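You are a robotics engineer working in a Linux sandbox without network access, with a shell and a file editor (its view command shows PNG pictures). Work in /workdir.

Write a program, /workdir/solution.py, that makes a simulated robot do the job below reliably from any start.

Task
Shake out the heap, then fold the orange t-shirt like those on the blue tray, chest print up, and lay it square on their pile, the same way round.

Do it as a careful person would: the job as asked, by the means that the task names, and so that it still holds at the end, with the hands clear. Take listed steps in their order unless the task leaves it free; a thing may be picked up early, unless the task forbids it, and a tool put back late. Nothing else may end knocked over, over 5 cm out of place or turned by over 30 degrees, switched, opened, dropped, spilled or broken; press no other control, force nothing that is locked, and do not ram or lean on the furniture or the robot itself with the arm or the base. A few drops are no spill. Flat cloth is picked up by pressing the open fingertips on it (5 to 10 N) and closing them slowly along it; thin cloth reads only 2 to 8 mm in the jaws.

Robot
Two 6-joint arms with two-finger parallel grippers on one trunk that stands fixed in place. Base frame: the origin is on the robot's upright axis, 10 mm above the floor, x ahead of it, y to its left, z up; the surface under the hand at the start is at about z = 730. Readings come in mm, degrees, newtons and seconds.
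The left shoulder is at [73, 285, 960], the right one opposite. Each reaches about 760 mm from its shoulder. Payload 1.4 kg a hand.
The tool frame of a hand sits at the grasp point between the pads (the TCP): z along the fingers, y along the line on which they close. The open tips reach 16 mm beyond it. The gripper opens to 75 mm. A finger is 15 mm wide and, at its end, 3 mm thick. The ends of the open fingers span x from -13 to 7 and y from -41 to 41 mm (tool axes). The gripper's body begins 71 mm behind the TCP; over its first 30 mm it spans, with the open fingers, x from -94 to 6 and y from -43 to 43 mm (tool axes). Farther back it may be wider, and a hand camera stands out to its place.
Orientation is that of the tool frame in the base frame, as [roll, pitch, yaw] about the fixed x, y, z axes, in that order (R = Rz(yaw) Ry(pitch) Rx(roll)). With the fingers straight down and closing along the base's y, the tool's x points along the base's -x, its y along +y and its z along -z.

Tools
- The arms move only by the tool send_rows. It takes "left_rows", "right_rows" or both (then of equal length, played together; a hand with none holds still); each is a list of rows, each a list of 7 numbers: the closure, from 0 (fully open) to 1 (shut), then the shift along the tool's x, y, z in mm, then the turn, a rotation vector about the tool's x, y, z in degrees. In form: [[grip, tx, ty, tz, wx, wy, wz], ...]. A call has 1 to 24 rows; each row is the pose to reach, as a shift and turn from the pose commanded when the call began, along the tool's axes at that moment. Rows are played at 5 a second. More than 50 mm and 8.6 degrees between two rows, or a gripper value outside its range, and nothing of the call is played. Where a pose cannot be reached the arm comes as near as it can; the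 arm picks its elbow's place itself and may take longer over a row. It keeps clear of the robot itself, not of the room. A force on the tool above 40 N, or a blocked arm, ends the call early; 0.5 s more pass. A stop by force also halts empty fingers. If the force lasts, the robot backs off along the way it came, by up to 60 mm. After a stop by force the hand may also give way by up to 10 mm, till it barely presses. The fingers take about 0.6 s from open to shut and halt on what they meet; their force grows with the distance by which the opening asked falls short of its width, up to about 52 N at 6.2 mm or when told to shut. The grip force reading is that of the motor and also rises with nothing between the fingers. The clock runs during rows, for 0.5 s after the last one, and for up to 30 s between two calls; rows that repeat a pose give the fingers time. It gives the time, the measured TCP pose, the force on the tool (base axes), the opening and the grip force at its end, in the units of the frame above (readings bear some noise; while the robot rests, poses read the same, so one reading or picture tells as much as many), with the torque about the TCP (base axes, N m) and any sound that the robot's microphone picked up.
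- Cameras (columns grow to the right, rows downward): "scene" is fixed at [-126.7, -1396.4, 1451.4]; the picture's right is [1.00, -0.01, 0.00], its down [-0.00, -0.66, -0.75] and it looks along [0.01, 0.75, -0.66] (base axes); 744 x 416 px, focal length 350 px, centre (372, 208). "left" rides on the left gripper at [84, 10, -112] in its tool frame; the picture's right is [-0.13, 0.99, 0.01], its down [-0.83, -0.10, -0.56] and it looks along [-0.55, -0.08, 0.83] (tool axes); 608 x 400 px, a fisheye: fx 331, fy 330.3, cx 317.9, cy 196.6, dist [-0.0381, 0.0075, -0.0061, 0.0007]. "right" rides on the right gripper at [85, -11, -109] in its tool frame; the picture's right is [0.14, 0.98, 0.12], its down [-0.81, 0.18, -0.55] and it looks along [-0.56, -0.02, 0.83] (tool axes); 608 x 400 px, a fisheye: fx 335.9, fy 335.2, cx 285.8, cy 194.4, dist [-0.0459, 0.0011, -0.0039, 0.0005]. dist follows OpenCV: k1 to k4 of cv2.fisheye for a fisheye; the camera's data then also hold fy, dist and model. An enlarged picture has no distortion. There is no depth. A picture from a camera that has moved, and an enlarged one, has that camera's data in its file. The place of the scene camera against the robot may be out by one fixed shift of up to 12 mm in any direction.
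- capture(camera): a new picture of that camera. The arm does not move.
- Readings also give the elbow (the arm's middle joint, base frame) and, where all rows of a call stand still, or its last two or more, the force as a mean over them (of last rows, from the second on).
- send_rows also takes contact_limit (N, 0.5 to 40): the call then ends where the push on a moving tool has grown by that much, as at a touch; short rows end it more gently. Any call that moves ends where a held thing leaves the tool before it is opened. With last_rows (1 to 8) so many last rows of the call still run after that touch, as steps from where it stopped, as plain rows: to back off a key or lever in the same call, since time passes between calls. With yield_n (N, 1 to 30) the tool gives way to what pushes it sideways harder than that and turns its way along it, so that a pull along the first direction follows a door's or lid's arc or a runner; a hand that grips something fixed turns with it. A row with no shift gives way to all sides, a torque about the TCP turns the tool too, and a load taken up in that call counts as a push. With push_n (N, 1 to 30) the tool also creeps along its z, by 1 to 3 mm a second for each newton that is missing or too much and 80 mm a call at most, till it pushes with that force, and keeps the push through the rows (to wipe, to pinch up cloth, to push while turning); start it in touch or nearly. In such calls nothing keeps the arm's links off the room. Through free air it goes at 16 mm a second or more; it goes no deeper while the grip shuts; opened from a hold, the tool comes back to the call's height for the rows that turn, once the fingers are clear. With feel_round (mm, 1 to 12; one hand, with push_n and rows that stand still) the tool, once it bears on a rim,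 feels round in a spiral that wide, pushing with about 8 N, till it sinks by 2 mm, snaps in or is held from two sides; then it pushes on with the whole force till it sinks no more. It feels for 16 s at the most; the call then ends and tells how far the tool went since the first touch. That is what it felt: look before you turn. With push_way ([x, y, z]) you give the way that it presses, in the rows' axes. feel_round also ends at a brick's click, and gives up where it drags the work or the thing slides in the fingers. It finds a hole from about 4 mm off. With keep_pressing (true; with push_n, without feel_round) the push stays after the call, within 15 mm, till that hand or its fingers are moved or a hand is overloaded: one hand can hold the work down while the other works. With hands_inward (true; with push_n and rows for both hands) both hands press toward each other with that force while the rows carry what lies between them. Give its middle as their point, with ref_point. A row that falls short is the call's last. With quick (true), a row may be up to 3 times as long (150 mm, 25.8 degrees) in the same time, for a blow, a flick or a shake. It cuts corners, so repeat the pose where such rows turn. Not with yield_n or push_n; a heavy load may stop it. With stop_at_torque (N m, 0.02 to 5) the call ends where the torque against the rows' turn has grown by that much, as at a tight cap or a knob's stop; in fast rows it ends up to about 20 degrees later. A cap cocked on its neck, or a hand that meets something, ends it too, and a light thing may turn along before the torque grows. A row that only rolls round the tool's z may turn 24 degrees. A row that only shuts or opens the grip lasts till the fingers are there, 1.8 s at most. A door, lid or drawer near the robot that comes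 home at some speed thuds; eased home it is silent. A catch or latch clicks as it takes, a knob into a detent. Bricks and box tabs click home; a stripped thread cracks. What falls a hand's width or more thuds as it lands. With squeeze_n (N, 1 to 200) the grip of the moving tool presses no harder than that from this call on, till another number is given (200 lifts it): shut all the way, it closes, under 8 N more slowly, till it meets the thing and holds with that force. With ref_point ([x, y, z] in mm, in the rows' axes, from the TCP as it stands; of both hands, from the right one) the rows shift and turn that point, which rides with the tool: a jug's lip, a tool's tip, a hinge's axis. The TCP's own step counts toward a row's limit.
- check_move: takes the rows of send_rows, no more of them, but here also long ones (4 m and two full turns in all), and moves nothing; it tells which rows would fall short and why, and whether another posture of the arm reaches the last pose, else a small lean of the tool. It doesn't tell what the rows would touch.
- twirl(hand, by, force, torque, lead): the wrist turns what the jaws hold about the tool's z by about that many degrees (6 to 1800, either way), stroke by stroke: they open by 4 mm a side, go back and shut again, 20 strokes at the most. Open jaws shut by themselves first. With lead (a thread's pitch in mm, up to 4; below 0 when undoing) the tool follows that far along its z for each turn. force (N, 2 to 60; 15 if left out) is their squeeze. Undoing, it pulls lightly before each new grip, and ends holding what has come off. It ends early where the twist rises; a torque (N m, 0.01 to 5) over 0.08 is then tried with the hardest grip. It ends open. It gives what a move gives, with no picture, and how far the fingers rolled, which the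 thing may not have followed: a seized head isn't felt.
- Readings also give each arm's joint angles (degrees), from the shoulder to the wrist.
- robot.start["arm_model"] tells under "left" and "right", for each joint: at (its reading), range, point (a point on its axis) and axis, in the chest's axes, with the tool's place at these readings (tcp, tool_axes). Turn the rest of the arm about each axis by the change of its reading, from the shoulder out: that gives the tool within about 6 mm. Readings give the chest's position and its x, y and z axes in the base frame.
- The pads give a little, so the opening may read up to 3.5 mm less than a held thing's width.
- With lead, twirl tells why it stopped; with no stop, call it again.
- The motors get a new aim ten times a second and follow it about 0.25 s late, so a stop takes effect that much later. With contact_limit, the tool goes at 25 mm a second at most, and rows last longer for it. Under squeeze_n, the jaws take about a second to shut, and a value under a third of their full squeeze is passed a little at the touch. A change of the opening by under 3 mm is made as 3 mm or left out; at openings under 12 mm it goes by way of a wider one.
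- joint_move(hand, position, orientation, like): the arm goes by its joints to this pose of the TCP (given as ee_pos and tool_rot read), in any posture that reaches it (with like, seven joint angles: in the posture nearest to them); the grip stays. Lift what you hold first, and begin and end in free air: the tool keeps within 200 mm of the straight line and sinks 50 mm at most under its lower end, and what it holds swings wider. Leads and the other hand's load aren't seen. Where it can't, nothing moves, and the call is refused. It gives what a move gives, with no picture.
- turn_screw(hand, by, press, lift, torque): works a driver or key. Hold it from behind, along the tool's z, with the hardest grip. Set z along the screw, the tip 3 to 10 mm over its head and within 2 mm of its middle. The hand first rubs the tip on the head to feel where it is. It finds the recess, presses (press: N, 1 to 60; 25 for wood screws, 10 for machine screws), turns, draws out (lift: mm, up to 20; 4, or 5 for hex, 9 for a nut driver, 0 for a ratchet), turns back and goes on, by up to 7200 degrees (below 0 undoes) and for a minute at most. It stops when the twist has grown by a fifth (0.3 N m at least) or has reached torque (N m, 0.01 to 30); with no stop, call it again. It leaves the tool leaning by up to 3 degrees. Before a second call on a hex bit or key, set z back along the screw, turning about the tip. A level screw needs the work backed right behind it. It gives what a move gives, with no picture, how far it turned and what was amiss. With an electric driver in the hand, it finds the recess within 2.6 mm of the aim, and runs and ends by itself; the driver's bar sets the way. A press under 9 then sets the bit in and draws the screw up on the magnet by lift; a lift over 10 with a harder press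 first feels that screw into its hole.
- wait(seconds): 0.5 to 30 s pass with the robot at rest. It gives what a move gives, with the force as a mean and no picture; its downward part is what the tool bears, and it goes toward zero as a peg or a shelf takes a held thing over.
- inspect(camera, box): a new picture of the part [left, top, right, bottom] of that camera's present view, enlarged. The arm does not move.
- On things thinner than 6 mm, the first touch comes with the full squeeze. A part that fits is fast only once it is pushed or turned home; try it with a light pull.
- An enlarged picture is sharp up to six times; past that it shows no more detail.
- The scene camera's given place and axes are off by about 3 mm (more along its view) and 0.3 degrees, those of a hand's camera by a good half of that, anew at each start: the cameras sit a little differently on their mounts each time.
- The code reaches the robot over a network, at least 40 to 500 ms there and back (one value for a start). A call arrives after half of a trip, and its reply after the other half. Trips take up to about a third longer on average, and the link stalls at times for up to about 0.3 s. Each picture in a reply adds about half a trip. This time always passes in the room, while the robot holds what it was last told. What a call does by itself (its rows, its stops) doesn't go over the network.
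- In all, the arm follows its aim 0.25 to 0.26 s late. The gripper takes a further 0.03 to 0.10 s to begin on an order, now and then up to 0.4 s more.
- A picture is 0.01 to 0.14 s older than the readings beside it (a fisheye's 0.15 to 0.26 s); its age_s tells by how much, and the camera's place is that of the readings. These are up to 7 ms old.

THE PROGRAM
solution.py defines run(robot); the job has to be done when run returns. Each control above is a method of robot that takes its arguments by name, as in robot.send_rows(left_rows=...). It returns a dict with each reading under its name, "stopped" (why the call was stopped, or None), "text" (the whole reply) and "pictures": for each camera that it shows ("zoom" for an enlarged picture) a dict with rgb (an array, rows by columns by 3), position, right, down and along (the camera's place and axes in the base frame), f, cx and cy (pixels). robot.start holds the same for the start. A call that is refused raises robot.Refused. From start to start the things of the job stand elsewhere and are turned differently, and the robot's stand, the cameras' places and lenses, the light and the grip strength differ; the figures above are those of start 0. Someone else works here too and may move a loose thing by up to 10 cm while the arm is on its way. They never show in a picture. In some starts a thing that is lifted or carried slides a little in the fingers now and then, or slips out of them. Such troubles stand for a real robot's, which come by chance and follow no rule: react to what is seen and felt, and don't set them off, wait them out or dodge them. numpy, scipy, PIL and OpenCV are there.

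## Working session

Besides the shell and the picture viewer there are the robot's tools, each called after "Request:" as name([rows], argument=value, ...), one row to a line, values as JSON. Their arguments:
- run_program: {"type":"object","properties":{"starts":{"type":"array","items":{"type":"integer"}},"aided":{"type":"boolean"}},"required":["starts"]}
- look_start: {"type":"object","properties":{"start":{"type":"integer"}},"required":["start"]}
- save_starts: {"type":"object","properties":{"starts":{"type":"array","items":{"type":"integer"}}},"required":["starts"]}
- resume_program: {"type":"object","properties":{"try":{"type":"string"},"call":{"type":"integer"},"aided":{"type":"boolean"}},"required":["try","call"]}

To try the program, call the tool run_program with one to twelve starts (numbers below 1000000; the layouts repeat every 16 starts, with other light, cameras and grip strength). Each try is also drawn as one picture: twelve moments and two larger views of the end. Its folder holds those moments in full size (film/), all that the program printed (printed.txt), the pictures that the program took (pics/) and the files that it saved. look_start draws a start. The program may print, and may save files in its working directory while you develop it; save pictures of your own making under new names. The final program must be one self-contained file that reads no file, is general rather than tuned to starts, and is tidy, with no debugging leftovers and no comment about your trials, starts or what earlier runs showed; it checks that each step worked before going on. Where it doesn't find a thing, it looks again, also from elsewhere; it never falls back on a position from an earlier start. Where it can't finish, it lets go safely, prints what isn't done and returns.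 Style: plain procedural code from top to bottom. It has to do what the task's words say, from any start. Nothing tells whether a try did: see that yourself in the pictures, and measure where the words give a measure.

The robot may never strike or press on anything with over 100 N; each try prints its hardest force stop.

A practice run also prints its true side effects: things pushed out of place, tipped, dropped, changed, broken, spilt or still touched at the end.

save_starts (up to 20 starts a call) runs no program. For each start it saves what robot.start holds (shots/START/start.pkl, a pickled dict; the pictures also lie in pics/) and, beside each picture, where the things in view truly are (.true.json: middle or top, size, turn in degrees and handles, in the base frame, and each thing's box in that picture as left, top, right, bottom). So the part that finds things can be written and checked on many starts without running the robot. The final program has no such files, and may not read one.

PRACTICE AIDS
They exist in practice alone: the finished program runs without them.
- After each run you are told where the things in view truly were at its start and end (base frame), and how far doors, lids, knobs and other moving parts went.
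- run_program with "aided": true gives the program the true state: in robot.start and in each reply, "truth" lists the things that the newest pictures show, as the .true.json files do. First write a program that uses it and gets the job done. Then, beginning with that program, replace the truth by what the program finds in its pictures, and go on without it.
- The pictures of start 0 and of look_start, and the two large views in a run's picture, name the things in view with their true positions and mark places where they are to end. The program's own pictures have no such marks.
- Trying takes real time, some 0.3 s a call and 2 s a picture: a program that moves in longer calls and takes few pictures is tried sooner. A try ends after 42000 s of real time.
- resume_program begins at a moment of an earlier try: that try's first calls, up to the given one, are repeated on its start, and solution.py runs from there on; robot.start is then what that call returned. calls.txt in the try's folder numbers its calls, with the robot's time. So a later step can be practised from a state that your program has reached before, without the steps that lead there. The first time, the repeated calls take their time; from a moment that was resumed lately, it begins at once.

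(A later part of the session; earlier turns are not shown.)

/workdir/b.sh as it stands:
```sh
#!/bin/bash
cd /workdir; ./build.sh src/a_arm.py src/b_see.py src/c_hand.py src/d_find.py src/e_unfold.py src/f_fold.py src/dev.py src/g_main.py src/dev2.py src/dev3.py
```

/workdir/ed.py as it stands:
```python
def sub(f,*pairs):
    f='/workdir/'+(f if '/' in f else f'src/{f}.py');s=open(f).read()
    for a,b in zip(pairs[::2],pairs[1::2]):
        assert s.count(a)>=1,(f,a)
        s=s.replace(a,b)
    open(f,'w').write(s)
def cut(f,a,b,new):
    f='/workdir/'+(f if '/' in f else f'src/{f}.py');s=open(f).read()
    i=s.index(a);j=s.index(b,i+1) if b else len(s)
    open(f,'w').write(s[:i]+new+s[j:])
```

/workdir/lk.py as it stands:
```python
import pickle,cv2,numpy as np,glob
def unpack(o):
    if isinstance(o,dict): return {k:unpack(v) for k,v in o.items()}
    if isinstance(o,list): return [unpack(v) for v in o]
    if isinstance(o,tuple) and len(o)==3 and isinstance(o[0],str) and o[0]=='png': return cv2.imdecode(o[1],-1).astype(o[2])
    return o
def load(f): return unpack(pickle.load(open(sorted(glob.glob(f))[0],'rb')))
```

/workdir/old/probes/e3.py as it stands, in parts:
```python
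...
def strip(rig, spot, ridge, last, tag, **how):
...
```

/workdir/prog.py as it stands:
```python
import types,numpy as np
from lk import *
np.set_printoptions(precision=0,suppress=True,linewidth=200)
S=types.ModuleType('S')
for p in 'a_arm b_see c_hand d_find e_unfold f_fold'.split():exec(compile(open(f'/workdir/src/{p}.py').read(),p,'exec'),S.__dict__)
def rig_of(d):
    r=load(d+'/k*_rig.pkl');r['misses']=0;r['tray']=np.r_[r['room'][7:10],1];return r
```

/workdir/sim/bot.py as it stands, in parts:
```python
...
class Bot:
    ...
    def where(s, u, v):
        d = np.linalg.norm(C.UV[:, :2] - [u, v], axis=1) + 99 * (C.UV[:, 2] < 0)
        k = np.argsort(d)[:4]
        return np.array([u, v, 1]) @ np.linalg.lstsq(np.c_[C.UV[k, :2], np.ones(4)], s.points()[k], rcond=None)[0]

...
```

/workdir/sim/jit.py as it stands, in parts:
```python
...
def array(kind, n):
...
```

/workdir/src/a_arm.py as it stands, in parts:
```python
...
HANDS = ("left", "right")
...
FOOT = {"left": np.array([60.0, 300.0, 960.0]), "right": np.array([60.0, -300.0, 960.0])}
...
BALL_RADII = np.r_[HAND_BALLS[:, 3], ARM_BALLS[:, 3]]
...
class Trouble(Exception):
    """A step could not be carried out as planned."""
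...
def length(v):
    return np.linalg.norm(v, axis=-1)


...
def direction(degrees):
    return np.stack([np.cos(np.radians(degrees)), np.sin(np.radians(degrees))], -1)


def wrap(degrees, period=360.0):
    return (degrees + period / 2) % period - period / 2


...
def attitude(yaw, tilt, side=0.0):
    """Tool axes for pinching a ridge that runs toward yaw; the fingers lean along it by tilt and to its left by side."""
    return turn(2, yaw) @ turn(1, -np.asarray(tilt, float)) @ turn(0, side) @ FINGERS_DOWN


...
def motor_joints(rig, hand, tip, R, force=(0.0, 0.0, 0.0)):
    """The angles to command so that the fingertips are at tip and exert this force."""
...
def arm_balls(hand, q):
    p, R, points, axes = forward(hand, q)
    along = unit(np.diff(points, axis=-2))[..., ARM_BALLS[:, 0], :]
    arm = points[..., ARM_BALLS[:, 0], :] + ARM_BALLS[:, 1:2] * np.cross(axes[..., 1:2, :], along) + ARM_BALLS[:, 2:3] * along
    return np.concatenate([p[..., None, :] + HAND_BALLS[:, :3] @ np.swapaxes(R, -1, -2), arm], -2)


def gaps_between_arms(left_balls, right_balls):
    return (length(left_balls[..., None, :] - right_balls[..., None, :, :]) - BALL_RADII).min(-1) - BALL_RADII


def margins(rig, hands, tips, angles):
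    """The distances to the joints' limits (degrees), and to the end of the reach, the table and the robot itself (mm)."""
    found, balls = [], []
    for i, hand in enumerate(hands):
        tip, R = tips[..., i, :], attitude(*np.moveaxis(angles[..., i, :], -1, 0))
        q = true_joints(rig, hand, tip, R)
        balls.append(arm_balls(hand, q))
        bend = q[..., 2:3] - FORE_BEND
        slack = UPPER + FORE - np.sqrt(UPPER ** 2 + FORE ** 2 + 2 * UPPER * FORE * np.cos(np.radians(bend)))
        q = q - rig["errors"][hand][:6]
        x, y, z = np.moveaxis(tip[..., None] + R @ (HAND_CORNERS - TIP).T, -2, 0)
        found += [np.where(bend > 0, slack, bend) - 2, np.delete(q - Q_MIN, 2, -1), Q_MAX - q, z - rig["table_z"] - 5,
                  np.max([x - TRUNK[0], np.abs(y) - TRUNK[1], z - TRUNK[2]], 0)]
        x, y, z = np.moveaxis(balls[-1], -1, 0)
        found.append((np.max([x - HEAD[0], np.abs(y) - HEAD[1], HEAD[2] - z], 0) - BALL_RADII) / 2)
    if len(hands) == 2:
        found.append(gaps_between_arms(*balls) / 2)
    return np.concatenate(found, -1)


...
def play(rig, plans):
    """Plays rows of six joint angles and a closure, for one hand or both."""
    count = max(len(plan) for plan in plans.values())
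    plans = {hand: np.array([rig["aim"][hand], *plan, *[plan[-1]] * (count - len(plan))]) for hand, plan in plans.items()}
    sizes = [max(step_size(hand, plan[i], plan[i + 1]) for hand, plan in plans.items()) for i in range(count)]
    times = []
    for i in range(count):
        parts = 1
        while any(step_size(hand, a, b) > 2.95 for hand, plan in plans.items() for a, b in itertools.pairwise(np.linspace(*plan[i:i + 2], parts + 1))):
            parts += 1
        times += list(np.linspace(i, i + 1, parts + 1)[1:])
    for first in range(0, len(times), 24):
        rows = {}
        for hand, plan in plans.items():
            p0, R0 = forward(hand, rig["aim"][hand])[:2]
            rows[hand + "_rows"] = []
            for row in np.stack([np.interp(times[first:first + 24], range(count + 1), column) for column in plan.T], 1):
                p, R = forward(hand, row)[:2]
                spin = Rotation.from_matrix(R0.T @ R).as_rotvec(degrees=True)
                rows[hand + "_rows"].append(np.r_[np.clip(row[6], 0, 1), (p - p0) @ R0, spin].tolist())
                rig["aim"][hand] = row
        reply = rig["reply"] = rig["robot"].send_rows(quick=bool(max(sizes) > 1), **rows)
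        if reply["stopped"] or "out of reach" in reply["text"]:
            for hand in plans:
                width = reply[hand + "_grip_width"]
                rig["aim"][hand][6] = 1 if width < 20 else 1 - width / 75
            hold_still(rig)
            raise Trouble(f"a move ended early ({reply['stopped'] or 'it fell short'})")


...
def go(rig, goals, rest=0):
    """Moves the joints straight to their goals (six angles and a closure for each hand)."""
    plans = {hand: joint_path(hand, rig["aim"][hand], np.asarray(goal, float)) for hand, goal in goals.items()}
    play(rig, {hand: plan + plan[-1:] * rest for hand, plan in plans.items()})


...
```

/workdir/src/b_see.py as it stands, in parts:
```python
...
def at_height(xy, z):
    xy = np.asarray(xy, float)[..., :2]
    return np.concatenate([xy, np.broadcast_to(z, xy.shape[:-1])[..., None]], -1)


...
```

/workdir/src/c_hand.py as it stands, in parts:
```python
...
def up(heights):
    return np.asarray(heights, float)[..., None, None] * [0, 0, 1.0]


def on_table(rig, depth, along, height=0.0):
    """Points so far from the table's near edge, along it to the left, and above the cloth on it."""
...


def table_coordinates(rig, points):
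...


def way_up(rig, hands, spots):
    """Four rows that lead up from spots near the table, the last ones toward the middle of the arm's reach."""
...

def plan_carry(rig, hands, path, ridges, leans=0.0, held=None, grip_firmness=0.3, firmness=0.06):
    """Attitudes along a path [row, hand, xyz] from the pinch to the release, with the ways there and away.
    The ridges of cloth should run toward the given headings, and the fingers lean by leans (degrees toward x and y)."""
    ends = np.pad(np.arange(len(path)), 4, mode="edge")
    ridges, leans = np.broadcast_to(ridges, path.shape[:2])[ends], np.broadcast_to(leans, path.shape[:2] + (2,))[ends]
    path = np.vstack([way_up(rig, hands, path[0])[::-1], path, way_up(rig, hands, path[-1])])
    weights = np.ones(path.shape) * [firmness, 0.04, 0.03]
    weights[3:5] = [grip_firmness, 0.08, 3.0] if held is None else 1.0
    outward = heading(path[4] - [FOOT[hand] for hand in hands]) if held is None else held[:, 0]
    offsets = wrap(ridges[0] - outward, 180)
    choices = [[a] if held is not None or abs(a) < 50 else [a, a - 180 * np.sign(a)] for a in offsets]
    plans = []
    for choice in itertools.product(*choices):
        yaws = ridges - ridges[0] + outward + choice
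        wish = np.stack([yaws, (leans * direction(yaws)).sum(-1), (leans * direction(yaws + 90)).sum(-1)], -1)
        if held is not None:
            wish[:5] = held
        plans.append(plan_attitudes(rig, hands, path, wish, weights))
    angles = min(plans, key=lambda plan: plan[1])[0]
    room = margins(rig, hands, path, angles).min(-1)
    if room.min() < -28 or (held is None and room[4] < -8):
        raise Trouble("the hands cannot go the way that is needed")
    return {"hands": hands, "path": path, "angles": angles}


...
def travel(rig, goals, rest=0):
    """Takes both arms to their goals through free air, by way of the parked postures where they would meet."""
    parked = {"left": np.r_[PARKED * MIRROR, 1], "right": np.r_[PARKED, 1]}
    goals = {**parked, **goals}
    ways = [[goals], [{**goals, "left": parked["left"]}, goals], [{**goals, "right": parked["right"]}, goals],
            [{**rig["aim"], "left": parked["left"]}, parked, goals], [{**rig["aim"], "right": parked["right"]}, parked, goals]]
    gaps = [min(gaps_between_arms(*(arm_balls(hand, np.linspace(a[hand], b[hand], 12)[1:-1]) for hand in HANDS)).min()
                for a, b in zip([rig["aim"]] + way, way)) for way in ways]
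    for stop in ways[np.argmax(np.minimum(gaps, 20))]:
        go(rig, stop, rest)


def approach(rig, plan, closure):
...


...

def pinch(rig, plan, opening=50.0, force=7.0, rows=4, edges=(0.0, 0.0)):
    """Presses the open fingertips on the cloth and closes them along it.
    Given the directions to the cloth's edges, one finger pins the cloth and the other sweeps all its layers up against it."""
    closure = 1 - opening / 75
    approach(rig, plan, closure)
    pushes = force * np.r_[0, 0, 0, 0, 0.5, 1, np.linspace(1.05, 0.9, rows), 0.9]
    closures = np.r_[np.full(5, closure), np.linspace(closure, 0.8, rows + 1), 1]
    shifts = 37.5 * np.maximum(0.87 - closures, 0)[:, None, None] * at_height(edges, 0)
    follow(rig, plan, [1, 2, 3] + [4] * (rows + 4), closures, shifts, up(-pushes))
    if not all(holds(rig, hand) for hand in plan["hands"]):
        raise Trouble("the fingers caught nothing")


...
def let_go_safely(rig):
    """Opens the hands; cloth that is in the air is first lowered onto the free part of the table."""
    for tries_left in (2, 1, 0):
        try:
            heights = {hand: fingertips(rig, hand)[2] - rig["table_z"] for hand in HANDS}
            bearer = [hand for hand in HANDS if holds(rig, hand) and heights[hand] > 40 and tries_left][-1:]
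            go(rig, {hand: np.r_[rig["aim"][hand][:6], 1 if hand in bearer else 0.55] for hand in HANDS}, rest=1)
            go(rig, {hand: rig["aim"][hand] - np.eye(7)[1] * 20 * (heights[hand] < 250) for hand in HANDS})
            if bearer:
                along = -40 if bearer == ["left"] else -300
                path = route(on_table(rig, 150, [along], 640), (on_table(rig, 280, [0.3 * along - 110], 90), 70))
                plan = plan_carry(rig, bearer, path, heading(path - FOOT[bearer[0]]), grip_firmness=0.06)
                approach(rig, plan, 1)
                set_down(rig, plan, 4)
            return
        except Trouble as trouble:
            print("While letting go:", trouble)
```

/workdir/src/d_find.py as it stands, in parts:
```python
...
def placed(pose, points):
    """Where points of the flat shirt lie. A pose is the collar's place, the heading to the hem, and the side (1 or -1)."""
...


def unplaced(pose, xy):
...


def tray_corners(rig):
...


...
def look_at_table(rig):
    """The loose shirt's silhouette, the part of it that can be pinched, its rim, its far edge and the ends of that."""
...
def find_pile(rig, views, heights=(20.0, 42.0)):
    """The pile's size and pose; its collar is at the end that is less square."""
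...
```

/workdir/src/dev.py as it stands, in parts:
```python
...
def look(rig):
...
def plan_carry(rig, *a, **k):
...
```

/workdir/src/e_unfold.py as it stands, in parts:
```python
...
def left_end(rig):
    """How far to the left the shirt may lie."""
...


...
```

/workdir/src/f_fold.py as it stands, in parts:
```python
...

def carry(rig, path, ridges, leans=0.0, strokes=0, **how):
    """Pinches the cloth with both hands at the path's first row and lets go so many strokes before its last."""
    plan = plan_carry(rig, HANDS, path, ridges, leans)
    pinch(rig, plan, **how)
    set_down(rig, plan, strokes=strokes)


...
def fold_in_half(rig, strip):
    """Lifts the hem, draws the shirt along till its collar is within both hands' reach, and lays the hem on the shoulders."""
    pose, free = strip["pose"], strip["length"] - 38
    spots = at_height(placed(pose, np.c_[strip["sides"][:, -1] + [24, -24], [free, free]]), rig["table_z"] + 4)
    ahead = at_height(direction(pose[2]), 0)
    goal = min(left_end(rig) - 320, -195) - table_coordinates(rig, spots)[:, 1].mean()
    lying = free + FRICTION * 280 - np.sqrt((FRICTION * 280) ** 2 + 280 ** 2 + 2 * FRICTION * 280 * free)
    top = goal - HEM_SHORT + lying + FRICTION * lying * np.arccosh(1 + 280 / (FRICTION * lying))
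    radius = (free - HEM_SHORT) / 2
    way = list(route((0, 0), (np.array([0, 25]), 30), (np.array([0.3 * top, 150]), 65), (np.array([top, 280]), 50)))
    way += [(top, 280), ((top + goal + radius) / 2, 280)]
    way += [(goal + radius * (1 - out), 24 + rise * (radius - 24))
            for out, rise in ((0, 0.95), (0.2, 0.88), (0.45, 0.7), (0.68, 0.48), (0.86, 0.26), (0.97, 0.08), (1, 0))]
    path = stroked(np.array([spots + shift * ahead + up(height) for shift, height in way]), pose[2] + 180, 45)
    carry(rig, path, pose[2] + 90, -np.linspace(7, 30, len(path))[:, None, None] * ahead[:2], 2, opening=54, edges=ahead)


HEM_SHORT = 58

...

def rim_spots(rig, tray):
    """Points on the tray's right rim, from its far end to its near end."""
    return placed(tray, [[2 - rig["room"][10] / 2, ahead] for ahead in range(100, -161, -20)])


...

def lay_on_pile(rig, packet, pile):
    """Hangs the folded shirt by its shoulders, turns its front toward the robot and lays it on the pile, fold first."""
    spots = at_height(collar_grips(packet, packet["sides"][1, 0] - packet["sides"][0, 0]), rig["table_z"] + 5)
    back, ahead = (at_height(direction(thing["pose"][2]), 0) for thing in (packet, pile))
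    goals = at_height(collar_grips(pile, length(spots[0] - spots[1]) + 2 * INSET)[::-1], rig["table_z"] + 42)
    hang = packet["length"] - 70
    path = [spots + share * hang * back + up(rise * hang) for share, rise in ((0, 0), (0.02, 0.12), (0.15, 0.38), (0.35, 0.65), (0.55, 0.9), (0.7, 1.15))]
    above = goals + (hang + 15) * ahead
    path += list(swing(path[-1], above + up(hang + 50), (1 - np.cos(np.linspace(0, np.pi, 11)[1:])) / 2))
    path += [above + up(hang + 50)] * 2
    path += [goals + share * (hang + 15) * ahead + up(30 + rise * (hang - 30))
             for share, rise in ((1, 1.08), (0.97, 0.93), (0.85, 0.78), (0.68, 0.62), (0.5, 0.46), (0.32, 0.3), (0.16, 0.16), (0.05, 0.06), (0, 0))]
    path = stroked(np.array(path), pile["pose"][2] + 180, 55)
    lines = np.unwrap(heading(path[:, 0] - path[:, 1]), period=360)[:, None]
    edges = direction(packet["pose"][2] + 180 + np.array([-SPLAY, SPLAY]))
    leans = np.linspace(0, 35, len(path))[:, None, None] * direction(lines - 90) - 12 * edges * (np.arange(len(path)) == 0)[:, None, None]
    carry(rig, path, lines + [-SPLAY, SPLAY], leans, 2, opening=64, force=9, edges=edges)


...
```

View /workdir/v/m1.jpg

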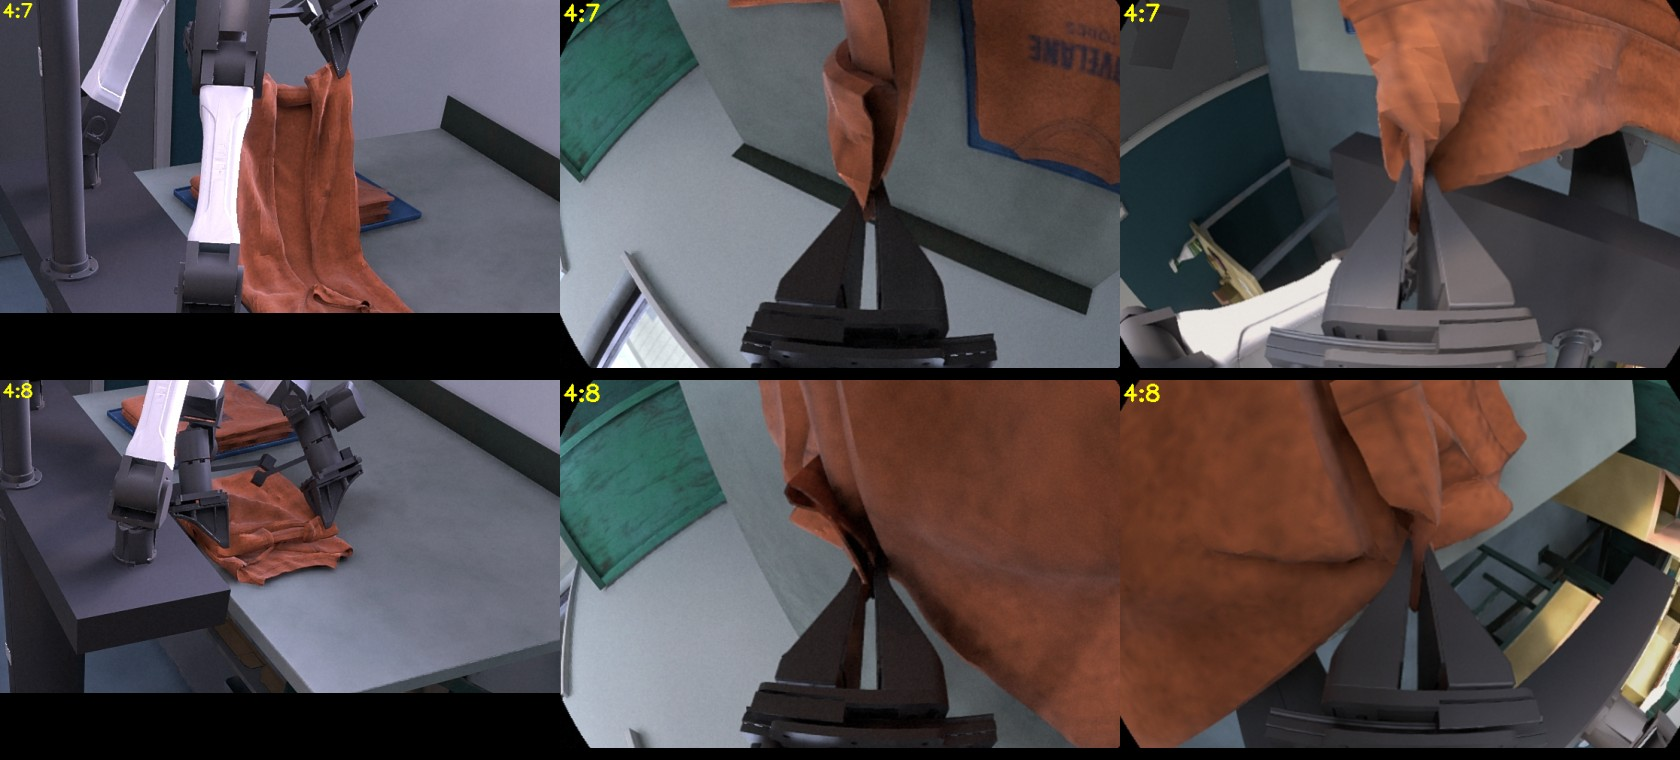

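View /workdir/v/m.jpg

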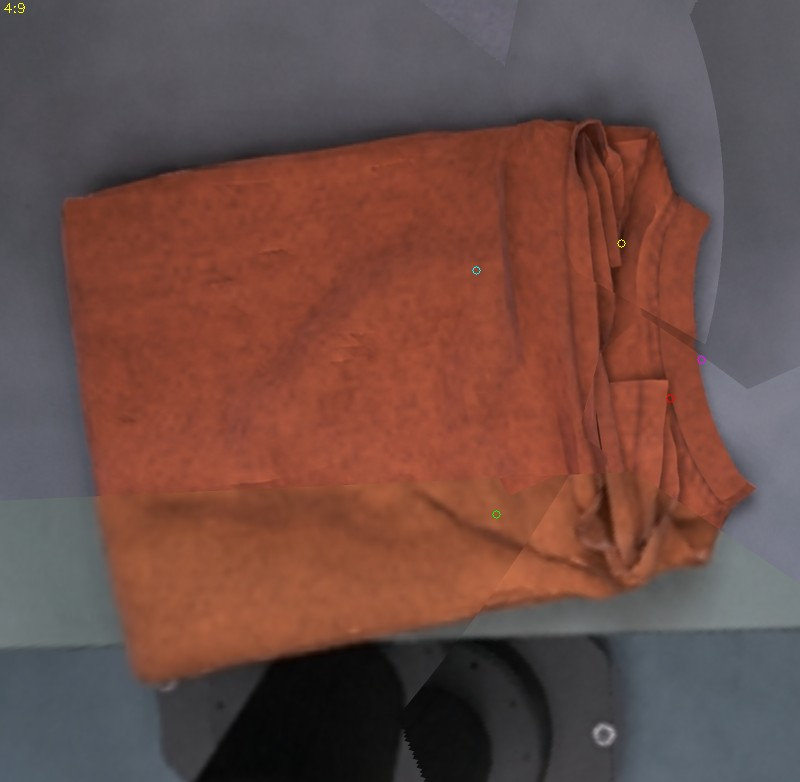

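```bash
cd /workdir; cat > e1.py <<'E'
from ed import *
cut('f_fold','def rim_spots','def lay_on_pile','''def push_tray(rig, cost):
    """Pushes the tray by its left or right rim, with the shut left hand, to the pose of least cost."""
    pushes = []
    for side, ahead, slant in itertools.product((1, -1), range(-160, 161, 10), range(-16, 17, 4)):
        contact, way = np.array([side * (rig["room"][10] / 2 + 4), ahead]), slant - 90 * side
        yaws = rig["tray"][2] + np.degrees(contact[::-1] @ direction(way - 90) / TRAY_GYRATION ** 2) * np.arange(0, 180, 6)
        steps = 6 * direction(yaws + way)
        poses = np.c_[rig["tray"][:2] + np.cumsum(steps, 0) - steps[0], yaws, np.ones(len(yaws))]
        path = np.vstack([placed(poses[:1], contact + [side * 24, 0]), placed(poses, contact)])
        fine = (np.abs(length(path - FOOT["left"][:2]) - 450) < 210) & (table_coordinates(rig, path)[..., 1] < rig["room"][3] - 8)
        costs = np.where(np.cumprod(fine)[1:], cost(poses) + 0.1 * abs(slant), np.inf)
        last = np.argmin(costs)
        pushes.append((costs[last], path[:last + 2], np.r_[yaws[0], yaws[:last + 1]] - 90 * side))
    _, path, ways = min(pushes, key=lambda push: push[0])
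    plan = plan_carry(rig, ["left"], at_height(path, rig["table_z"] + 2), ways[:, None] + 90, 15 * direction(ways)[:, None])
    approach(rig, plan, 1)
    follow(rig, plan, [1, 2, 3, 4, 4], forces=up([0, 0, 0, -1, -1]))
    rows = [*range(5, len(path) + 4), -5, -5, -5]
    follow(rig, plan, rows, forces=at_height(7 * direction(np.r_[ways[1:], [ways[-1]] * 3]) * np.minimum(np.arange(len(rows)) / 3, 1)[:, None], -1)[:, None])
    follow(rig, plan, slice(-5, None), shifts=at_height(-12 * direction(ways[-1]), 0))


TRAY_GYRATION = 160.0


def tray_shift(poses, home):
    """How far the tray is from a pose, in mm; a degree counts as two."""
    return length((poses - home) * [1, 1, 2, 0])


def bring_tray_in_reach(rig):
    """Pushes the tray nearer till the right hand reaches the pile's right side; returns the last sight and the pile."""
    for _ in range(4):
        sight = look_at_table(rig)
        pile = find_pile(rig, sight["views"])
        shoulder = unplaced(rig["tray"], placed(pile["pose"], [100, 15]))
        if length(placed(rig["tray"], shoulder)[0] - FOOT["right"][:2]) < 742:
            return sight, pile
        if rig["tray_home"] is None:
            rig["tray_home"] = rig["tray"]
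        push_tray(rig, lambda poses: np.maximum(length(placed(poses, shoulder)[:, 0] - FOOT["right"][:2]), 722) + 0.1 * tray_shift(poses, rig["tray_home"]))
    raise Trouble("the tray could not be brought within reach")


def put_tray_back(rig):
    """Pushes the tray back to where it stood; tells whether it is there."""
    for tries_left in range(5, -1, -1):
        if rig["tray_home"] is None:
            return True
        try:
            look(rig)
            if tray_shift(rig["tray"], rig["tray_home"]) < 42 - 6 * tries_left:
                rig["tray_home"] = None
            elif tries_left:
                push_tray(rig, lambda poses: tray_shift(poses, rig["tray_home"]))
        except Trouble as trouble:
            print(trouble)
            let_go_safely(rig)
    return rig["tray_home"] is None


''')
sub('f_fold','''    """Pushes the tray by its left or right rim, with the shut left hand, to the pose of least cost."""''','''    """Pushes the tray by its left or right rim, with the shut left hand, to the pose of least cost."""''')
E
PYTHONPATH=/workdir python3 e1.py; cat > tt.py <<'E'
from prog import *
import pickle
S.approach=lambda *a:0
def follow(rig,plan,*a,**k):
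    global P;P=plan
S.follow=follow
def push(rig,cost):
    best=[1e9,None]
    seen=[]
    S.push_tray(rig,lambda p:(seen.append(p),cost(p))[1])
    path=P['path'][5:-4,0,:2];c=S.unplaced(rig['tray'],path[0]);n=len(path)-1
    rig['tray']=min((p[n] for p in seen),key=lambda p:S.length(S.placed(p,c)[0]-path[-1]))
    return c[0],path[-1],P['angles'][-5,0],S.margins(rig,['left'],P['path'],P['angles']).min().round()
for n in range(1,13):
    rig=pickle.load(open(f'v/rig{n}.pkl','rb'));home=rig['tray']=np.r_[rig['room'][7:10],1];sh=np.array([-100,156.])
    d=lambda p:S.length(S.placed(p,sh)[...,0,:]-S.FOOT['right'][:2])
    print(n,home[:3],d(home).round(),'gap',(rig['room'][3]-S.table_coordinates(rig,S.tray_corners(rig))[:,1].max()).round(),end=' ')
    r=push(rig,lambda p:np.maximum(d(p),722)+.1*S.tray_shift(p,home));print(*r,rig['tray'][:3],d(rig['tray']).round(),S.table_coordinates(rig,S.tray_corners(rig)).min(0),end=' | ')
    r=push(rig,lambda p:S.tray_shift(p,home));print(r[0],r[3],(rig['tray']-home)[:3])
E
export OMP_NUM_THREADS=1; python3 tt.py
```

```text
1 [511. 346.  15.] 860.0 gap 64.0 [162. 150.] [694. 386.] [-36.  28.  13.] -1.0 [510. 263. -14.] 720.0 [31. 65.] | [-162.  150.] -4.0 [-3. -0. -0.]
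2 [452. 371. -11.] 755.0 gap 66.0 [162. 140.] [629. 468.] [-12.  29.  -5.] 9.0 [448. 354. -17.] 721.0 [ 4. 98.] | [-162.  140.] 11.0 [-1.  0.  0.]
3 [482. 378.  11.] 852.0 gap 82.0 [162. 160.] [675. 423.] [-11.  34.   7.] 9.0 [479. 307. -15.] 719.0 [10. 39.] | [-162.  150.] 1.0 [ 2. -0.  0.]
4 [520. 351.   8.] 850.0 gap 97.0 [163. 160.] [708. 392.] [-12.  37.   7.] 7.0 [508. 281. -16.] 721.0 [35. 56.] | [-163.  130.] 10.0 [ 2. -0.  1.]
5 [515. 324.  10.] 835.0 gap 29.0 [162. 160.] [706. 378.] [-9. 36.  4.] 9.0 [512. 259. -14.] 718.0 [ 37. 131.] | [-162.  150.] 1.0 [ 2. -0.  0.]
6 [501. 410. -10.] 823.0 gap 14.0 [162. 130.] [676. 445.] [-22.  35.  15.] 2.0 [487. 359. -27.] 722.0 [18. 81.] | [-162.  140.] 4.0 [ 2. -1. -0.]
7 [564. 293.  -9.] 797.0 gap 93.0 [162.  90.] [689. 364.] [-16.  37.   7.] 5.0 [550. 241. -20.] 721.0 [ 51. 103.] | [-162.   90.] 9.0 [-1.  0. -0.]
8 [448. 364.   6.] 802.0 gap 114.0 [162. 140.] [610. 453.] [-5. 22. -1.] 5.0 [446. 316.  -9.] 719.0 [ 3. 74.] | [-162.  140.] 2.0 [-2.  0. -0.]
9 [524. 396.  -0.] 858.0 gap 63.0 [164. 130.] [691. 420.] [-20.  33.  13.] 5.0 [507. 320. -23.] 722.0 [21. 78.] | [-164.  130.] 9.0 [-2.  0. -0.]
10 [494. 340. -16.] 748.0 gap 30.0 [161.  90.] [627. 445.] [-57.  31.  10.] 2.0 [488. 322. -19.] 721.0 [ 13. 124.] | [-161.   90.] 9.0 [-0.  0.  0.]
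11 [534. 357.   5.] 856.0 gap 47.0 [162. 140.] [709. 386.] [-16.  40.  11.] 6.0 [523. 280. -20.] 721.0 [35. 74.] | [-162.  140.] 9.0 [-3.  0. -0.]
12 [529. 359. -14.] 792.0 gap 55.0 [162. 110.] [682. 421.] [-20.  33.   9.] 4.0 [515. 320. -25.] 722.0 [38. 90.] | [-162.  110.] 9.0 [-1.  0. -0.]
```

```bash
cd /workdir; cat > e1.py <<'E'
from ed import *
sub('f_fold','- 450) < 210)','- 430) < 188)')
E
PYTHONPATH=/workdir python3 e1.py; python3 - <<'E'
s=open('/workdir/tt.py').read()
s=s.replace("    return c[0],path[-1]","""    R=S.attitude(*P['angles'][-5,0]);pts=P['path'][-5,0]+(np.array([[102,y,z] for y in(-20,20) for z in (-95,-128)]+[[x,y,-28] for x in (6,-45) for y in(-20,20)])-S.TIP)@R.T
    loc=S.unplaced(rig['tray'],pts[:,:2]);clr=np.maximum(np.abs(loc[:,0])-133,pts[:,2]-rig['table_z']-44)
    return c[0],clr[:4].min().round(),clr[4:].min().round(),path[-1]""").replace("print(r[0],r[3],","print(r[0],r[1],r[2],r[-1],")
open('/workdir/tt.py','w').write(s)
E
export OMP_NUM_THREADS=1; python3 tt.py
```

```text
1 [511. 346.  15.] 860.0 gap 64.0 [162. 130.] 15.0 6.0 [664. 386.] [-9. 25.  3.] 3.0 [506. 251. -11.] 719.0 [32. 61.] | [-162.  110.] 19.0 5.0 8.0 [-3.  0.  1.]
2 [452. 371. -11.] 755.0 gap 66.0 [162. 140.] 8.0 11.0 [629. 468.] [-12.  29.  -5.] 9.0 [448. 354. -17.] 721.0 [ 4. 98.] | [-162.  140.] 59.0 21.0 11.0 [-1.  0.  0.]
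3 [482. 378.  11.] 852.0 gap 82.0 [162. 140.] 5.0 4.0 [654. 426.] [-10.  29.   5.] 9.0 [480. 301. -13.] 720.0 [12. 36.] | [-162.  140.] 12.0 8.0 3.0 [-3.  0. -0.]
4 [520. 351.   8.] 850.0 gap 97.0 [163. 110.] 11.0 6.0 [661. 392.] [-12.  27.   4.] 9.0 [513. 262. -15.] 719.0 [42. 41.] | [-163.  110.] 17.0 9.0 9.0 [-2.  0. -0.]
5 [515. 324.  10.] 835.0 gap 29.0 [162. 120.] 14.0 8.0 [663. 382.] [-8. 26.  0.] 9.0 [513. 246. -11.] 721.0 [ 46. 127.] | [-162.  120.] 40.0 22.0 1.0 [-2.  0. -0.]
6 [501. 410. -10.] 823.0 gap 14.0 [162.  70.] 19.0 1.0 [612. 463.] [-21.  22.  10.] 6.0 [485. 340. -23.] 721.0 [18. 69.] | [-162.   90.] 54.0 21.0 9.0 [-1.  0. -0.]
7 [564. 293.  -9.] 797.0 gap 93.0 [162.  60.] 4.0 5.0 [655. 366.] [-15.  29.   5.] 8.0 [548. 229. -18.] 720.0 [55. 97.] | [-162.   60.] 110.0 20.0 -2.0 [-1.  0. -0.]
8 [448. 364.   6.] 802.0 gap 114.0 [162. 140.] 25.0 9.0 [610. 453.] [-5. 22. -1.] 5.0 [446. 316.  -9.] 719.0 [ 3. 74.] | [-162.  140.] 37.0 22.0 2.0 [-2.  0. -0.]
9 [524. 396.  -0.] 858.0 gap 63.0 [164.  80.] 21.0 5.0 [634. 425.] [-17.  22.   7.] 7.0 [506. 296. -19.] 720.0 [25. 63.] | [-164.   80.] 39.0 21.0 3.0 [-2.  0.  0.]
10 [494. 340. -16.] 748.0 gap 30.0 [161.  90.] 81.0 17.0 [627. 445.] [-57.  31.  10.] 2.0 [488. 322. -19.] 721.0 [ 13. 124.] | [-161.   90.] 53.0 20.0 9.0 [-0.  0.  0.]
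11 [534. 357.   5.] 856.0 gap 47.0 [162. 100.] 4.0 3.0 [665. 389.] [-14.  29.   6.] 9.0 [523. 262. -17.] 720.0 [41. 63.] | [-162.  100.] 14.0 9.0 2.0 [-2.  0. -0.]
12 [529. 359. -14.] 792.0 gap 55.0 [162.  60.] 20.0 4.0 [634. 433.] [-21.  23.   6.] 7.0 [515. 307. -23.] 720.0 [41. 81.] | [-162.   80.] 56.0 21.0 9.0 [-1.  0. -0.]
```

```bash
cd /workdir; head -3 runs/015_start4/calls.txt; grep -n -E " 44[0-9]\.[0-9] s send" runs/015_start4/calls.txt; tail -2 runs/015_start4/calls.txt; cat > src/dev3.py <<'E'
RESUME = dict(run="012_start4", state="packet", way=90)
STEPS = 1
E
./b.sh; grep -n -E " 47[0-9]\.[0-9] s " runs/015_start4/calls.txt
```

```text
1 0.8 s joint_move
2 1.6 s joint_move
3 3.4 s send_rows
392:392 442.8 s send_rows
393:393 446.0 s send_rows
482 510.9 s inspect
483 511.1 s inspect
429:429 470.3 s send_rows
430:430 470.4 s capture
431:431 470.5 s capture
432:432 470.7 s inspect
433:433 470.8 s inspect
434:434 471.0 s inspect
435:435 475.5 s send_rows
436:436 477.7 s send_rows
437:437 479.6 s send_rows
```

Request:
resume_program(try="015_start4", call=434, aided=true)

```text
start 4: the program ran to its end; ended at 616 s after 174 calls; force stops 0; side effects: none; picture: runs/016_start4/film.png
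truly, at the start (base frame, mm): orange t-shirt middle [501.0, -322.0, 776.0], its own corners (two of the hem, then the upper outer ends) [[457.0, -378.0, 735.0], [474.0, -330.0, 735.0], [590.0, -371.0, 740.0], [442.0, -411.0, 735.0]], the middle of its top edge [418.0, -236.0, 737.0], 13% lying open
truly, at the end (base frame, mm): orange t-shirt middle [385.0, -112.0, 745.0], its own corners (two of the hem, then the upper outer ends) [[381.0, -269.0, 738.0], [466.0, -242.0, 747.0], [317.0, -173.0, 739.0], [451.0, -162.0, 754.0]], the middle of its top edge [402.0, -286.0, 735.0], 26% lying open; folded orange t-shirt middle [524.0, 356.0, 766.0]; folded orange t-shirt middle [519.0, 350.0, 747.0]
While letting go: a move ended early (it fell short)
While letting go: a move ended early (it fell short)
While letting go: a move ended early (it fell short)
```

```bash
cd /workdir; cut -c1-260 runs/016_start4/log.txt | grep -v "g0.0/.*g0.0/"
```

```text
LOOK 1
TRAY [515.9 350.5   7.3   1. ] calls 23
PILE [676.2 377.6 188.4   1. ] (np.float64(340.32042762696454), np.float64(266.0901034924819))
STATE packet 90 None
LOOK 2
TRAY [518.9 349.5   7.6   1. ] calls 44
NEAT [ 419.8 -295.5  100.5    1. ] 339 270 1.012 [-130. -131. -135. -136. -138. -138.  133.  131.  130.  134.  138.  139.]
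STRICT True
LOOK 3
TRAY [520.9 348.5   7.3   1. ] calls 65
PLAN push_tray 25 9.0 24 0 [606.4 547.1 732.6] [  8.5  32.1 -15. ] [661.7 387.8 732.6] [-11.9  26.8   3.6]
[522.6 +1.5 w1/79] send_rows n5 Q  l: [598.8 560.5 757.7] F[-0.2 -0.5  1.8] g0.0/38.1
[527.0 +4.4 w15/94] send_rows n19   l: [653.8 380.4 757.8] F[0.8 4.  3.6] g0.0/37.3
[528.6 +1.6 w4/98] send_rows n5 Q  l: [639.7 397.5 925.3] F[6.8 1.2 0.8] g0.0/37.4
LOOK 4
TRAY [515.9 238.5  -8.7   1. ] calls 90
PLAN lay_on_pile 37 1.0 8 95 [ 312.6 -244.1  735.6  501.8 -209.3  735.6] [-48.   31.9  11.8  54.6  18.9  12. ] [676.6 316.9 806.6 648.5 126.6 806.6] [-119.6  -46.1   -1.5  -50.    15.6   50.7]
[547.3 +6.1 w3/124] send_rows n13 Q  l: [ 294.6 -223.9  934.1] F[-1.5  0.8  0. ] g63.9/0.2 r: [ 505.3 -222.4  922.2] F[-5.3  0.2 -1.6] g63.5/0.1
[548.3 +1.0 w1/125] send_rows n12 Q  l: [ 286.5 -256.3  868.3] F[-1.8  3.7  0.8] g63.9/0.1 r: [ 518.9 -228.3  838.5] F[-6.8  1.3 -0.4] g63.5/0.1
    TEXT right hand out of reach, approached as far as the arm can: row 1 (row 1: the arm would meet the other arm; short by 43.0 mm and 2.0 degrees)
TROUBLE a move ended early (it fell short)
[551.1 +2.8 w1/127] send_rows n2   l: [ 287.  -256.   868.6] F[ 1.  -0.9 -0.5] g33.8/0.0 r: [ 520.8 -227.7  841.5] F[ 1.2 -0.8  0.4] g33.5/0.1
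[551.9 +0.8 w1/128] send_rows n3 Q  l: [ 288.9 -260.3  903.6] F[ 0.6 -0.8 -0.3] g33.8/0.1 r: [ 530.  -228.3  890.6] F[-2.3  1.  -1.4] g33.5/0.0
    TEXT left hand out of reach, approached as far as the arm can: row 1 (row 1: the arm would meet the other arm; short by 27.0 mm and 3.0 degrees)
[554.5 +2.6 w1/130] send_rows n2   l: [ 289.2 -260.1  903.2] F[ 0.9  0.7 -0.2] g33.8/0.0 r: [ 530.5 -227.8  890.3] F[-0.7 -0.4 -1.2] g33.5/0.1
[555.3 +0.8 w1/130] send_rows n3 Q  l: [ 290.4 -260.7  920.7] F[-0.5  2.7 -0.9] g33.8/0.0 r: [ 534.6 -228.7  943.8] F[ 1.9  0.  -1.1] g33.5/0.2
    TEXT left hand out of reach, approached as far as the arm can: row 1 (row 1: the arm would meet the other arm; short by 46.0 mm and 4.0 degrees)
[557.9 +2.6 w1/132] send_rows n2   l: [ 290.1 -260.5  919.8] F[-0.7 -0.6  0.2] g33.8/0.2 r: [ 534.8 -228.   944.2] F[-2.3  0.1 -0.6] g33.5/0.1
[558.7 +0.8 w1/133] send_rows n3 Q  l: [ 288.9 -260.5  963.2] F[ 1.6 -4.1  1.1] g33.8/0.0 r: [ 533.5 -229.2  995.2] F[-1.5 -0.1 -2.5] g33.5/0.0
    TEXT left hand out of reach, approached as far as the arm can: row 1 (row 1: the arm would meet the other arm; short by 24.0 mm and 2.0 degrees)
LOOK 5
TRAY [516.9 237.5  -9.    1. ] calls 128
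LOOK 6
TRAY [515.9 238.5  -9.    1. ] calls 149
PLAN push_tray 28 2.0 0 0 [546.   45.3 732.6] [-9.7 20.7 15. ] [605.7 194.  732.6] [ 5.8 17.   2.9]
[596.1 +1.6 w1/182] send_rows n5 Q  l: [541.5  39.1 755.6] F[-0.6  0.   6.1] g0.0/42.2
[601.2 +5.1 w16/198] send_rows n22   l: [595.5 194.2 754.9] F[ 0.7 -6.9  4.9] g0.0/42.0
[603.0 +1.8 w4/202] send_rows n5 Q  l: [576.6 187.4 895.9] F[-6.2  2.3 -0.9] g0.0/42.6
LOOK 7
TRAY [523.9 351.5   3.3   1. ] calls 174
```

```bash
cd /workdir; sed -i 's/TRAY_GYRATION = 160.0/TRAY_GYRATION = 200.0/' src/f_fold.py; cat > tl.py <<'E'
from prog import *
rig=rig_of('runs/012_start4')
def carry(rig,path,ridges,leans=0.0,*a,**k):
    global P,K;P=S.plan_carry(rig,S.HANDS,path,ridges,leans);K=k
S.carry=carry
packet=dict(pose=np.r_[419.8,-295.5,100.5,1],length=339,sides=np.array([[-130.],[133]]));pile=dict(pose=np.r_[S.placed([515.9,238.5,-8.7,1],[0,165])[0],172,1],length=342)
S.lay_on_pile(rig,packet,pile)
def gap(k,j,sh):
    b=[S.arm_balls(h,S.motor_joints(rig,h,P['path'][r,i]+sh*S.at_height(K['edges'][i],0),S.attitude(*P['angles'][r,i]))) for i,(h,r) in enumerate(zip(S.HANDS,(k,j)))]
    g=S.length(b[0][:,None]-b[1][None])-S.BALL_RADII-S.BALL_RADII[:,None];a=np.unravel_index(g.argmin(),g.shape)
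    return int(g.min()),*map(int,a),b[0][a[0]],b[1][a[1]]
for k in range(12):print(k,P['path'][k].ravel(),P['angles'][k].ravel(),*gap(k,k,0),gap(k,k,27)[:3],gap(k+1,k,27)[0],gap(k,k+1,27)[0])
E
export OMP_NUM_THREADS=1; python3 tl.py; BOX='(150,820,-650,600)' python3 vw.py 016 4 2 1.6 4 7
```

```text
0 [ 303. -224.  906.  502. -209.  906.] [-46.  44.  -5.  25.  31.  48.] 29 15 10 [ 259. -184. 1128.] [ 315. -324. 1168.] (0, 2, 9) 13 4
1 [ 309. -237.  846.  502. -209.  846.] [-48.  45.  -5.  31.  29.  47.] 23 15 9 [ 265. -195. 1068.] [ 276. -316. 1070.] (-12, 2, 9) 3 -18
2 [ 312. -244.  791.  502. -209.  791.] [-49.  46.  -1.  32.  24.  47.] 17 15 9 [ 257. -206. 1011.] [ 295. -314. 1026.] (-6, 2, 9) 0 -5
3 [ 312. -244.  756.  502. -209.  756.] [-48.  33.  12.  54.  19.  12.] 14 14 8 [ 228. -195.  999.] [ 186. -285. 1054.] (27, 14, 8) 42 22
4 [ 312. -244.  736.  502. -209.  736.] [-48.  32.  12.  55.  18.  12.] 17 14 8 [ 230. -199.  980.] [ 190. -284. 1049.] (37, 14, 8) 16 44
5 [ 311. -239.  768.  501. -204.  768.] [-47.  29.   6.  52.  21.  11.] 23 14 9 [ 245. -189. 1017.] [ 241. -277. 1115.] (29, 14, 8) -52 46
6 [ 305. -205.  838.  495. -169.  838.] [-46.  26.   4.  49.  24.  10.] 16 15 9 [ 286. -238. 1063.] [ 210. -271. 1142.] (-16, 15, 9) -36 3
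7 [ 295. -152.  910.  485. -117.  910.] [-47.  24.   1.  46.  29.   9.] 6 15 12 [ 289. -181. 1136.] [ 339. -213. 1198.] (-18, 15, 10) -19 -17
8 [285. -99. 978. 475. -64. 978.] [-48.  25.   1.  43.  31.  12.] 2 15 12 [ 280. -126. 1203.] [ 326. -187. 1232.] (-28, 15, 10) 5 -61
9 [ 278.  -59. 1045.  468.  -24. 1045.] [-51.  25.   3.  39.  32.  16.] 16 15 12 [ 270.  -88. 1269.] [ 323. -166. 1256.] (-17, 2, 10) -15 -9
10 [ 276.  -47. 1046.  467.  -21. 1046.] [-56.  21.   6.  34.  31.  17.] 12 15 12 [ 271.  -89. 1268.] [ 321. -165. 1257.] (-7, 2, 10) 12 -8
11 [ 272.  -13. 1049.  465.  -12. 1049.] [-62.  18.  10.  27.  30.  19.] 26 15 12 [ 264.  -70. 1268.] [ 317. -160. 1258.] (10, 15, 10) 47 6
```

View /workdir/v/m.jpg

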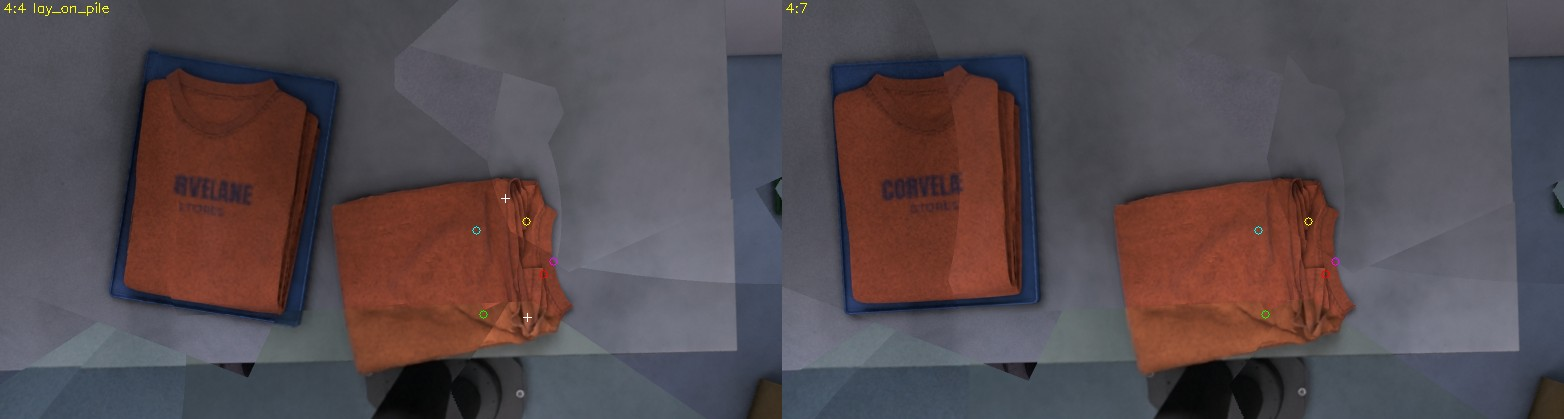

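```bash
cd /workdir; cat > e1.py <<'E'
from ed import *
sub('a_arm','gaps_between_arms(*balls) / 2','gaps_between_arms(*balls) / 5','''def margins(''','''def arm_gap(left_q, right_q):
    return gaps_between_arms(arm_balls("left", left_q), arm_balls("right", right_q)).min()


def margins(''',
'''        parts = 1
        while any(''','''        parts = 2 if len(plans) == 2 and sizes[i] > 0.4 and arm_gap(plans["left"][i + 1], plans["right"][i]) < 8 else 1
        while any(''')
sub('c_hand','grip_firmness=0.3, firmness=0.06):','grip_firmness=0.3, sweeps=(0.0, 0.0)):','[firmness, 0.04, 0.03]','[0.06, 0.04, 0.03]',
'way_up(rig, hands, path[0])[::-1]','way_up(rig, hands, path[0] + at_height(sweeps, 0))[::-1]',
'''(degrees toward x and y)."""''','''(degrees toward x and y).
    The hands come down beside their spots by sweeps."""''',
', edges=(0.0, 0.0)):','):','''along it.
    Given the directions to the cloth's edges, one finger pins the cloth and the other sweeps all its layers up against it."""''','''along it.
    Where a hand comes down beside its spot, one finger pins the cloth and the other sweeps all its layers up against it."""''',
'''    shifts = 37.5 * np.maximum(0.87 - closures, 0)[:, None, None] * at_height(edges, 0)
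''','''    shifts = np.r_[0, 0, 0, 1, 1, np.linspace(1, 0.1, rows + 1), 0][:, None, None] * (plan["path"][3] - plan["path"][4]) * [1, 1, 0]
''','''    gaps = [min(gaps_between_arms(*(arm_balls(hand, np.linspace(a[hand], b[hand], 12)[1:-1]) for hand in HANDS)).min()
                for a, b in zip([rig["aim"]] + way, way)) for way in ways]
''','''    gaps = [min(arm_gap(*(np.linspace(a[hand], b[hand], 22)[1:-1] for hand in HANDS)) for a, b in zip([rig["aim"]] + way, way)) for way in ways]
''','''            go(rig, {hand: rig["aim"][hand] - np.eye(7)[1] * 20 * (heights[hand] < 250) for hand in HANDS})
''','''            apart = 20 * (arm_gap(rig["aim"]["left"], rig["aim"]["right"]) < 80)
            go(rig, {hand: rig["aim"][hand] + [side * apart, -20 * (heights[hand] < 250), 0, 0, 0, 0, 0] for hand, side in zip(HANDS, (1, -1))})
''')
sub('f_fold','leans=0.0, strokes=0, **how):','leans=0.0, strokes=0, sweeps=(0.0, 0.0), **how):','plan_carry(rig, HANDS, path, ridges, leans)','plan_carry(rig, HANDS, path, ridges, leans, sweeps=sweeps)',
'2, opening=54, edges=ahead)','2, 22 * ahead, opening=54)','2, opening=64, force=9, edges=edges)','2, 27 * edges, opening=64, force=9)',
'min(left_end(rig) - 320, -195)','GOAL','HEM_SHORT = 58','HEM_SHORT, GOAL = 46, -195','(free - HEM_SHORT) / 2','(free - 90) / 2')
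E
PYTHONPATH=/workdir python3 e1.py; cat > tp.py <<'E'
from prog import *
import pickle,itertools
def carry(rig,path,ridges,leans,n,sweeps,**k):
    try:
        p=S.plan_carry(rig,S.HANDS,path,ridges,leans,sweeps=sweeps);m=S.margins(rig,S.HANDS,p['path'],p['angles'])
        res.append([m[:,:80].min(),5*m[:,80:].min(),-np.abs(S.wrap(p['angles'][4,:,0]-np.broadcast_to(ridges,path.shape[:2])[0],180)).max()])
    except S.Trouble:res.append([-99]*3)
S.carry=carry
rigs=[pickle.load(open(f'v/rig{n}.pkl','rb')) for n in (1,3,5,6,7,10)]
for hd,S.GOAL in itertools.product((90,84,78),(-195,-160)):
  out=[]
  for rig in rigs:
    res=[];rig['tray']=np.r_[rig['room'][7:10],1]
    h=min(hd,rig['table_yaw']+90)
    c=S.on_table(rig,150,rig['room'][2]+20);c[0]=max(c[0],400-300*np.cos(np.radians(h)));strip=dict(pose=np.r_[c[:2],h,1],length=662,sides=np.array([[-131.]*9,[131.]*9]))
    S.fold_in_half(rig,strip)
    c=c[:2]+(S.GOAL-92-rig['room'][2]-20)*S.direction(h)
    pile=dict(pose=np.r_[S.placed([510,250,-12,1],[0,171])[0],168,1],length=342)
    for S.SPLAY,S.INSET in ((0,25),(45,35),(90,40)):
        strip.update(pose=np.r_[c+[12,0],h+5,1],length=335);S.lay_on_pile(rig,strip,pile)
    out.append(res)
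  print(hd,S.GOAL,np.min(out,0).round().astype(int).tolist(),np.median(out,0).round().astype(int).tolist())
E
export OMP_NUM_THREADS=1; python3 tp.py
```

```text
90 -195 [[6, 23, -8], [3, 18, -54], [0, 23, -8], [2, 29, -19]] [[6, 31, -1], [4, 28, -49], [6, 26, -4], [5, 30, -3]]
90 -160 [[6, 23, -8], [-7, 2, -44], [0, 19, -4], [2, 27, -19]] [[7, 32, -1], [4, 18, -13], [6, 26, -3], [5, 30, -3]]
84 -195 [[6, 27, -4], [4, 28, -50], [2, 23, -5], [1, 28, -26]] [[7, 34, -2], [4, 30, -39], [7, 28, -3], [4, 30, -4]]
84 -160 [[8, 32, -4], [0, 14, -44], [6, 25, -3], [2, 26, -26]] [[8, 36, -1], [4, 29, -13], [7, 29, -2], [5, 29, -4]]
78 -195 [[-5, -19, -9], [1, 28, -42], [6, 25, -3], [2, 24, -33]] [[5, 32, -1], [4, 35, -16], [7, 33, -1], [4, 29, -7]]
78 -160 [[-14, -20, -10], [0, 26, -35], [1, 29, -1], [2, 26, -35]] [[7, 32, -1], [5, 33, -8], [7, 35, -1], [4, 29, -7]]
```

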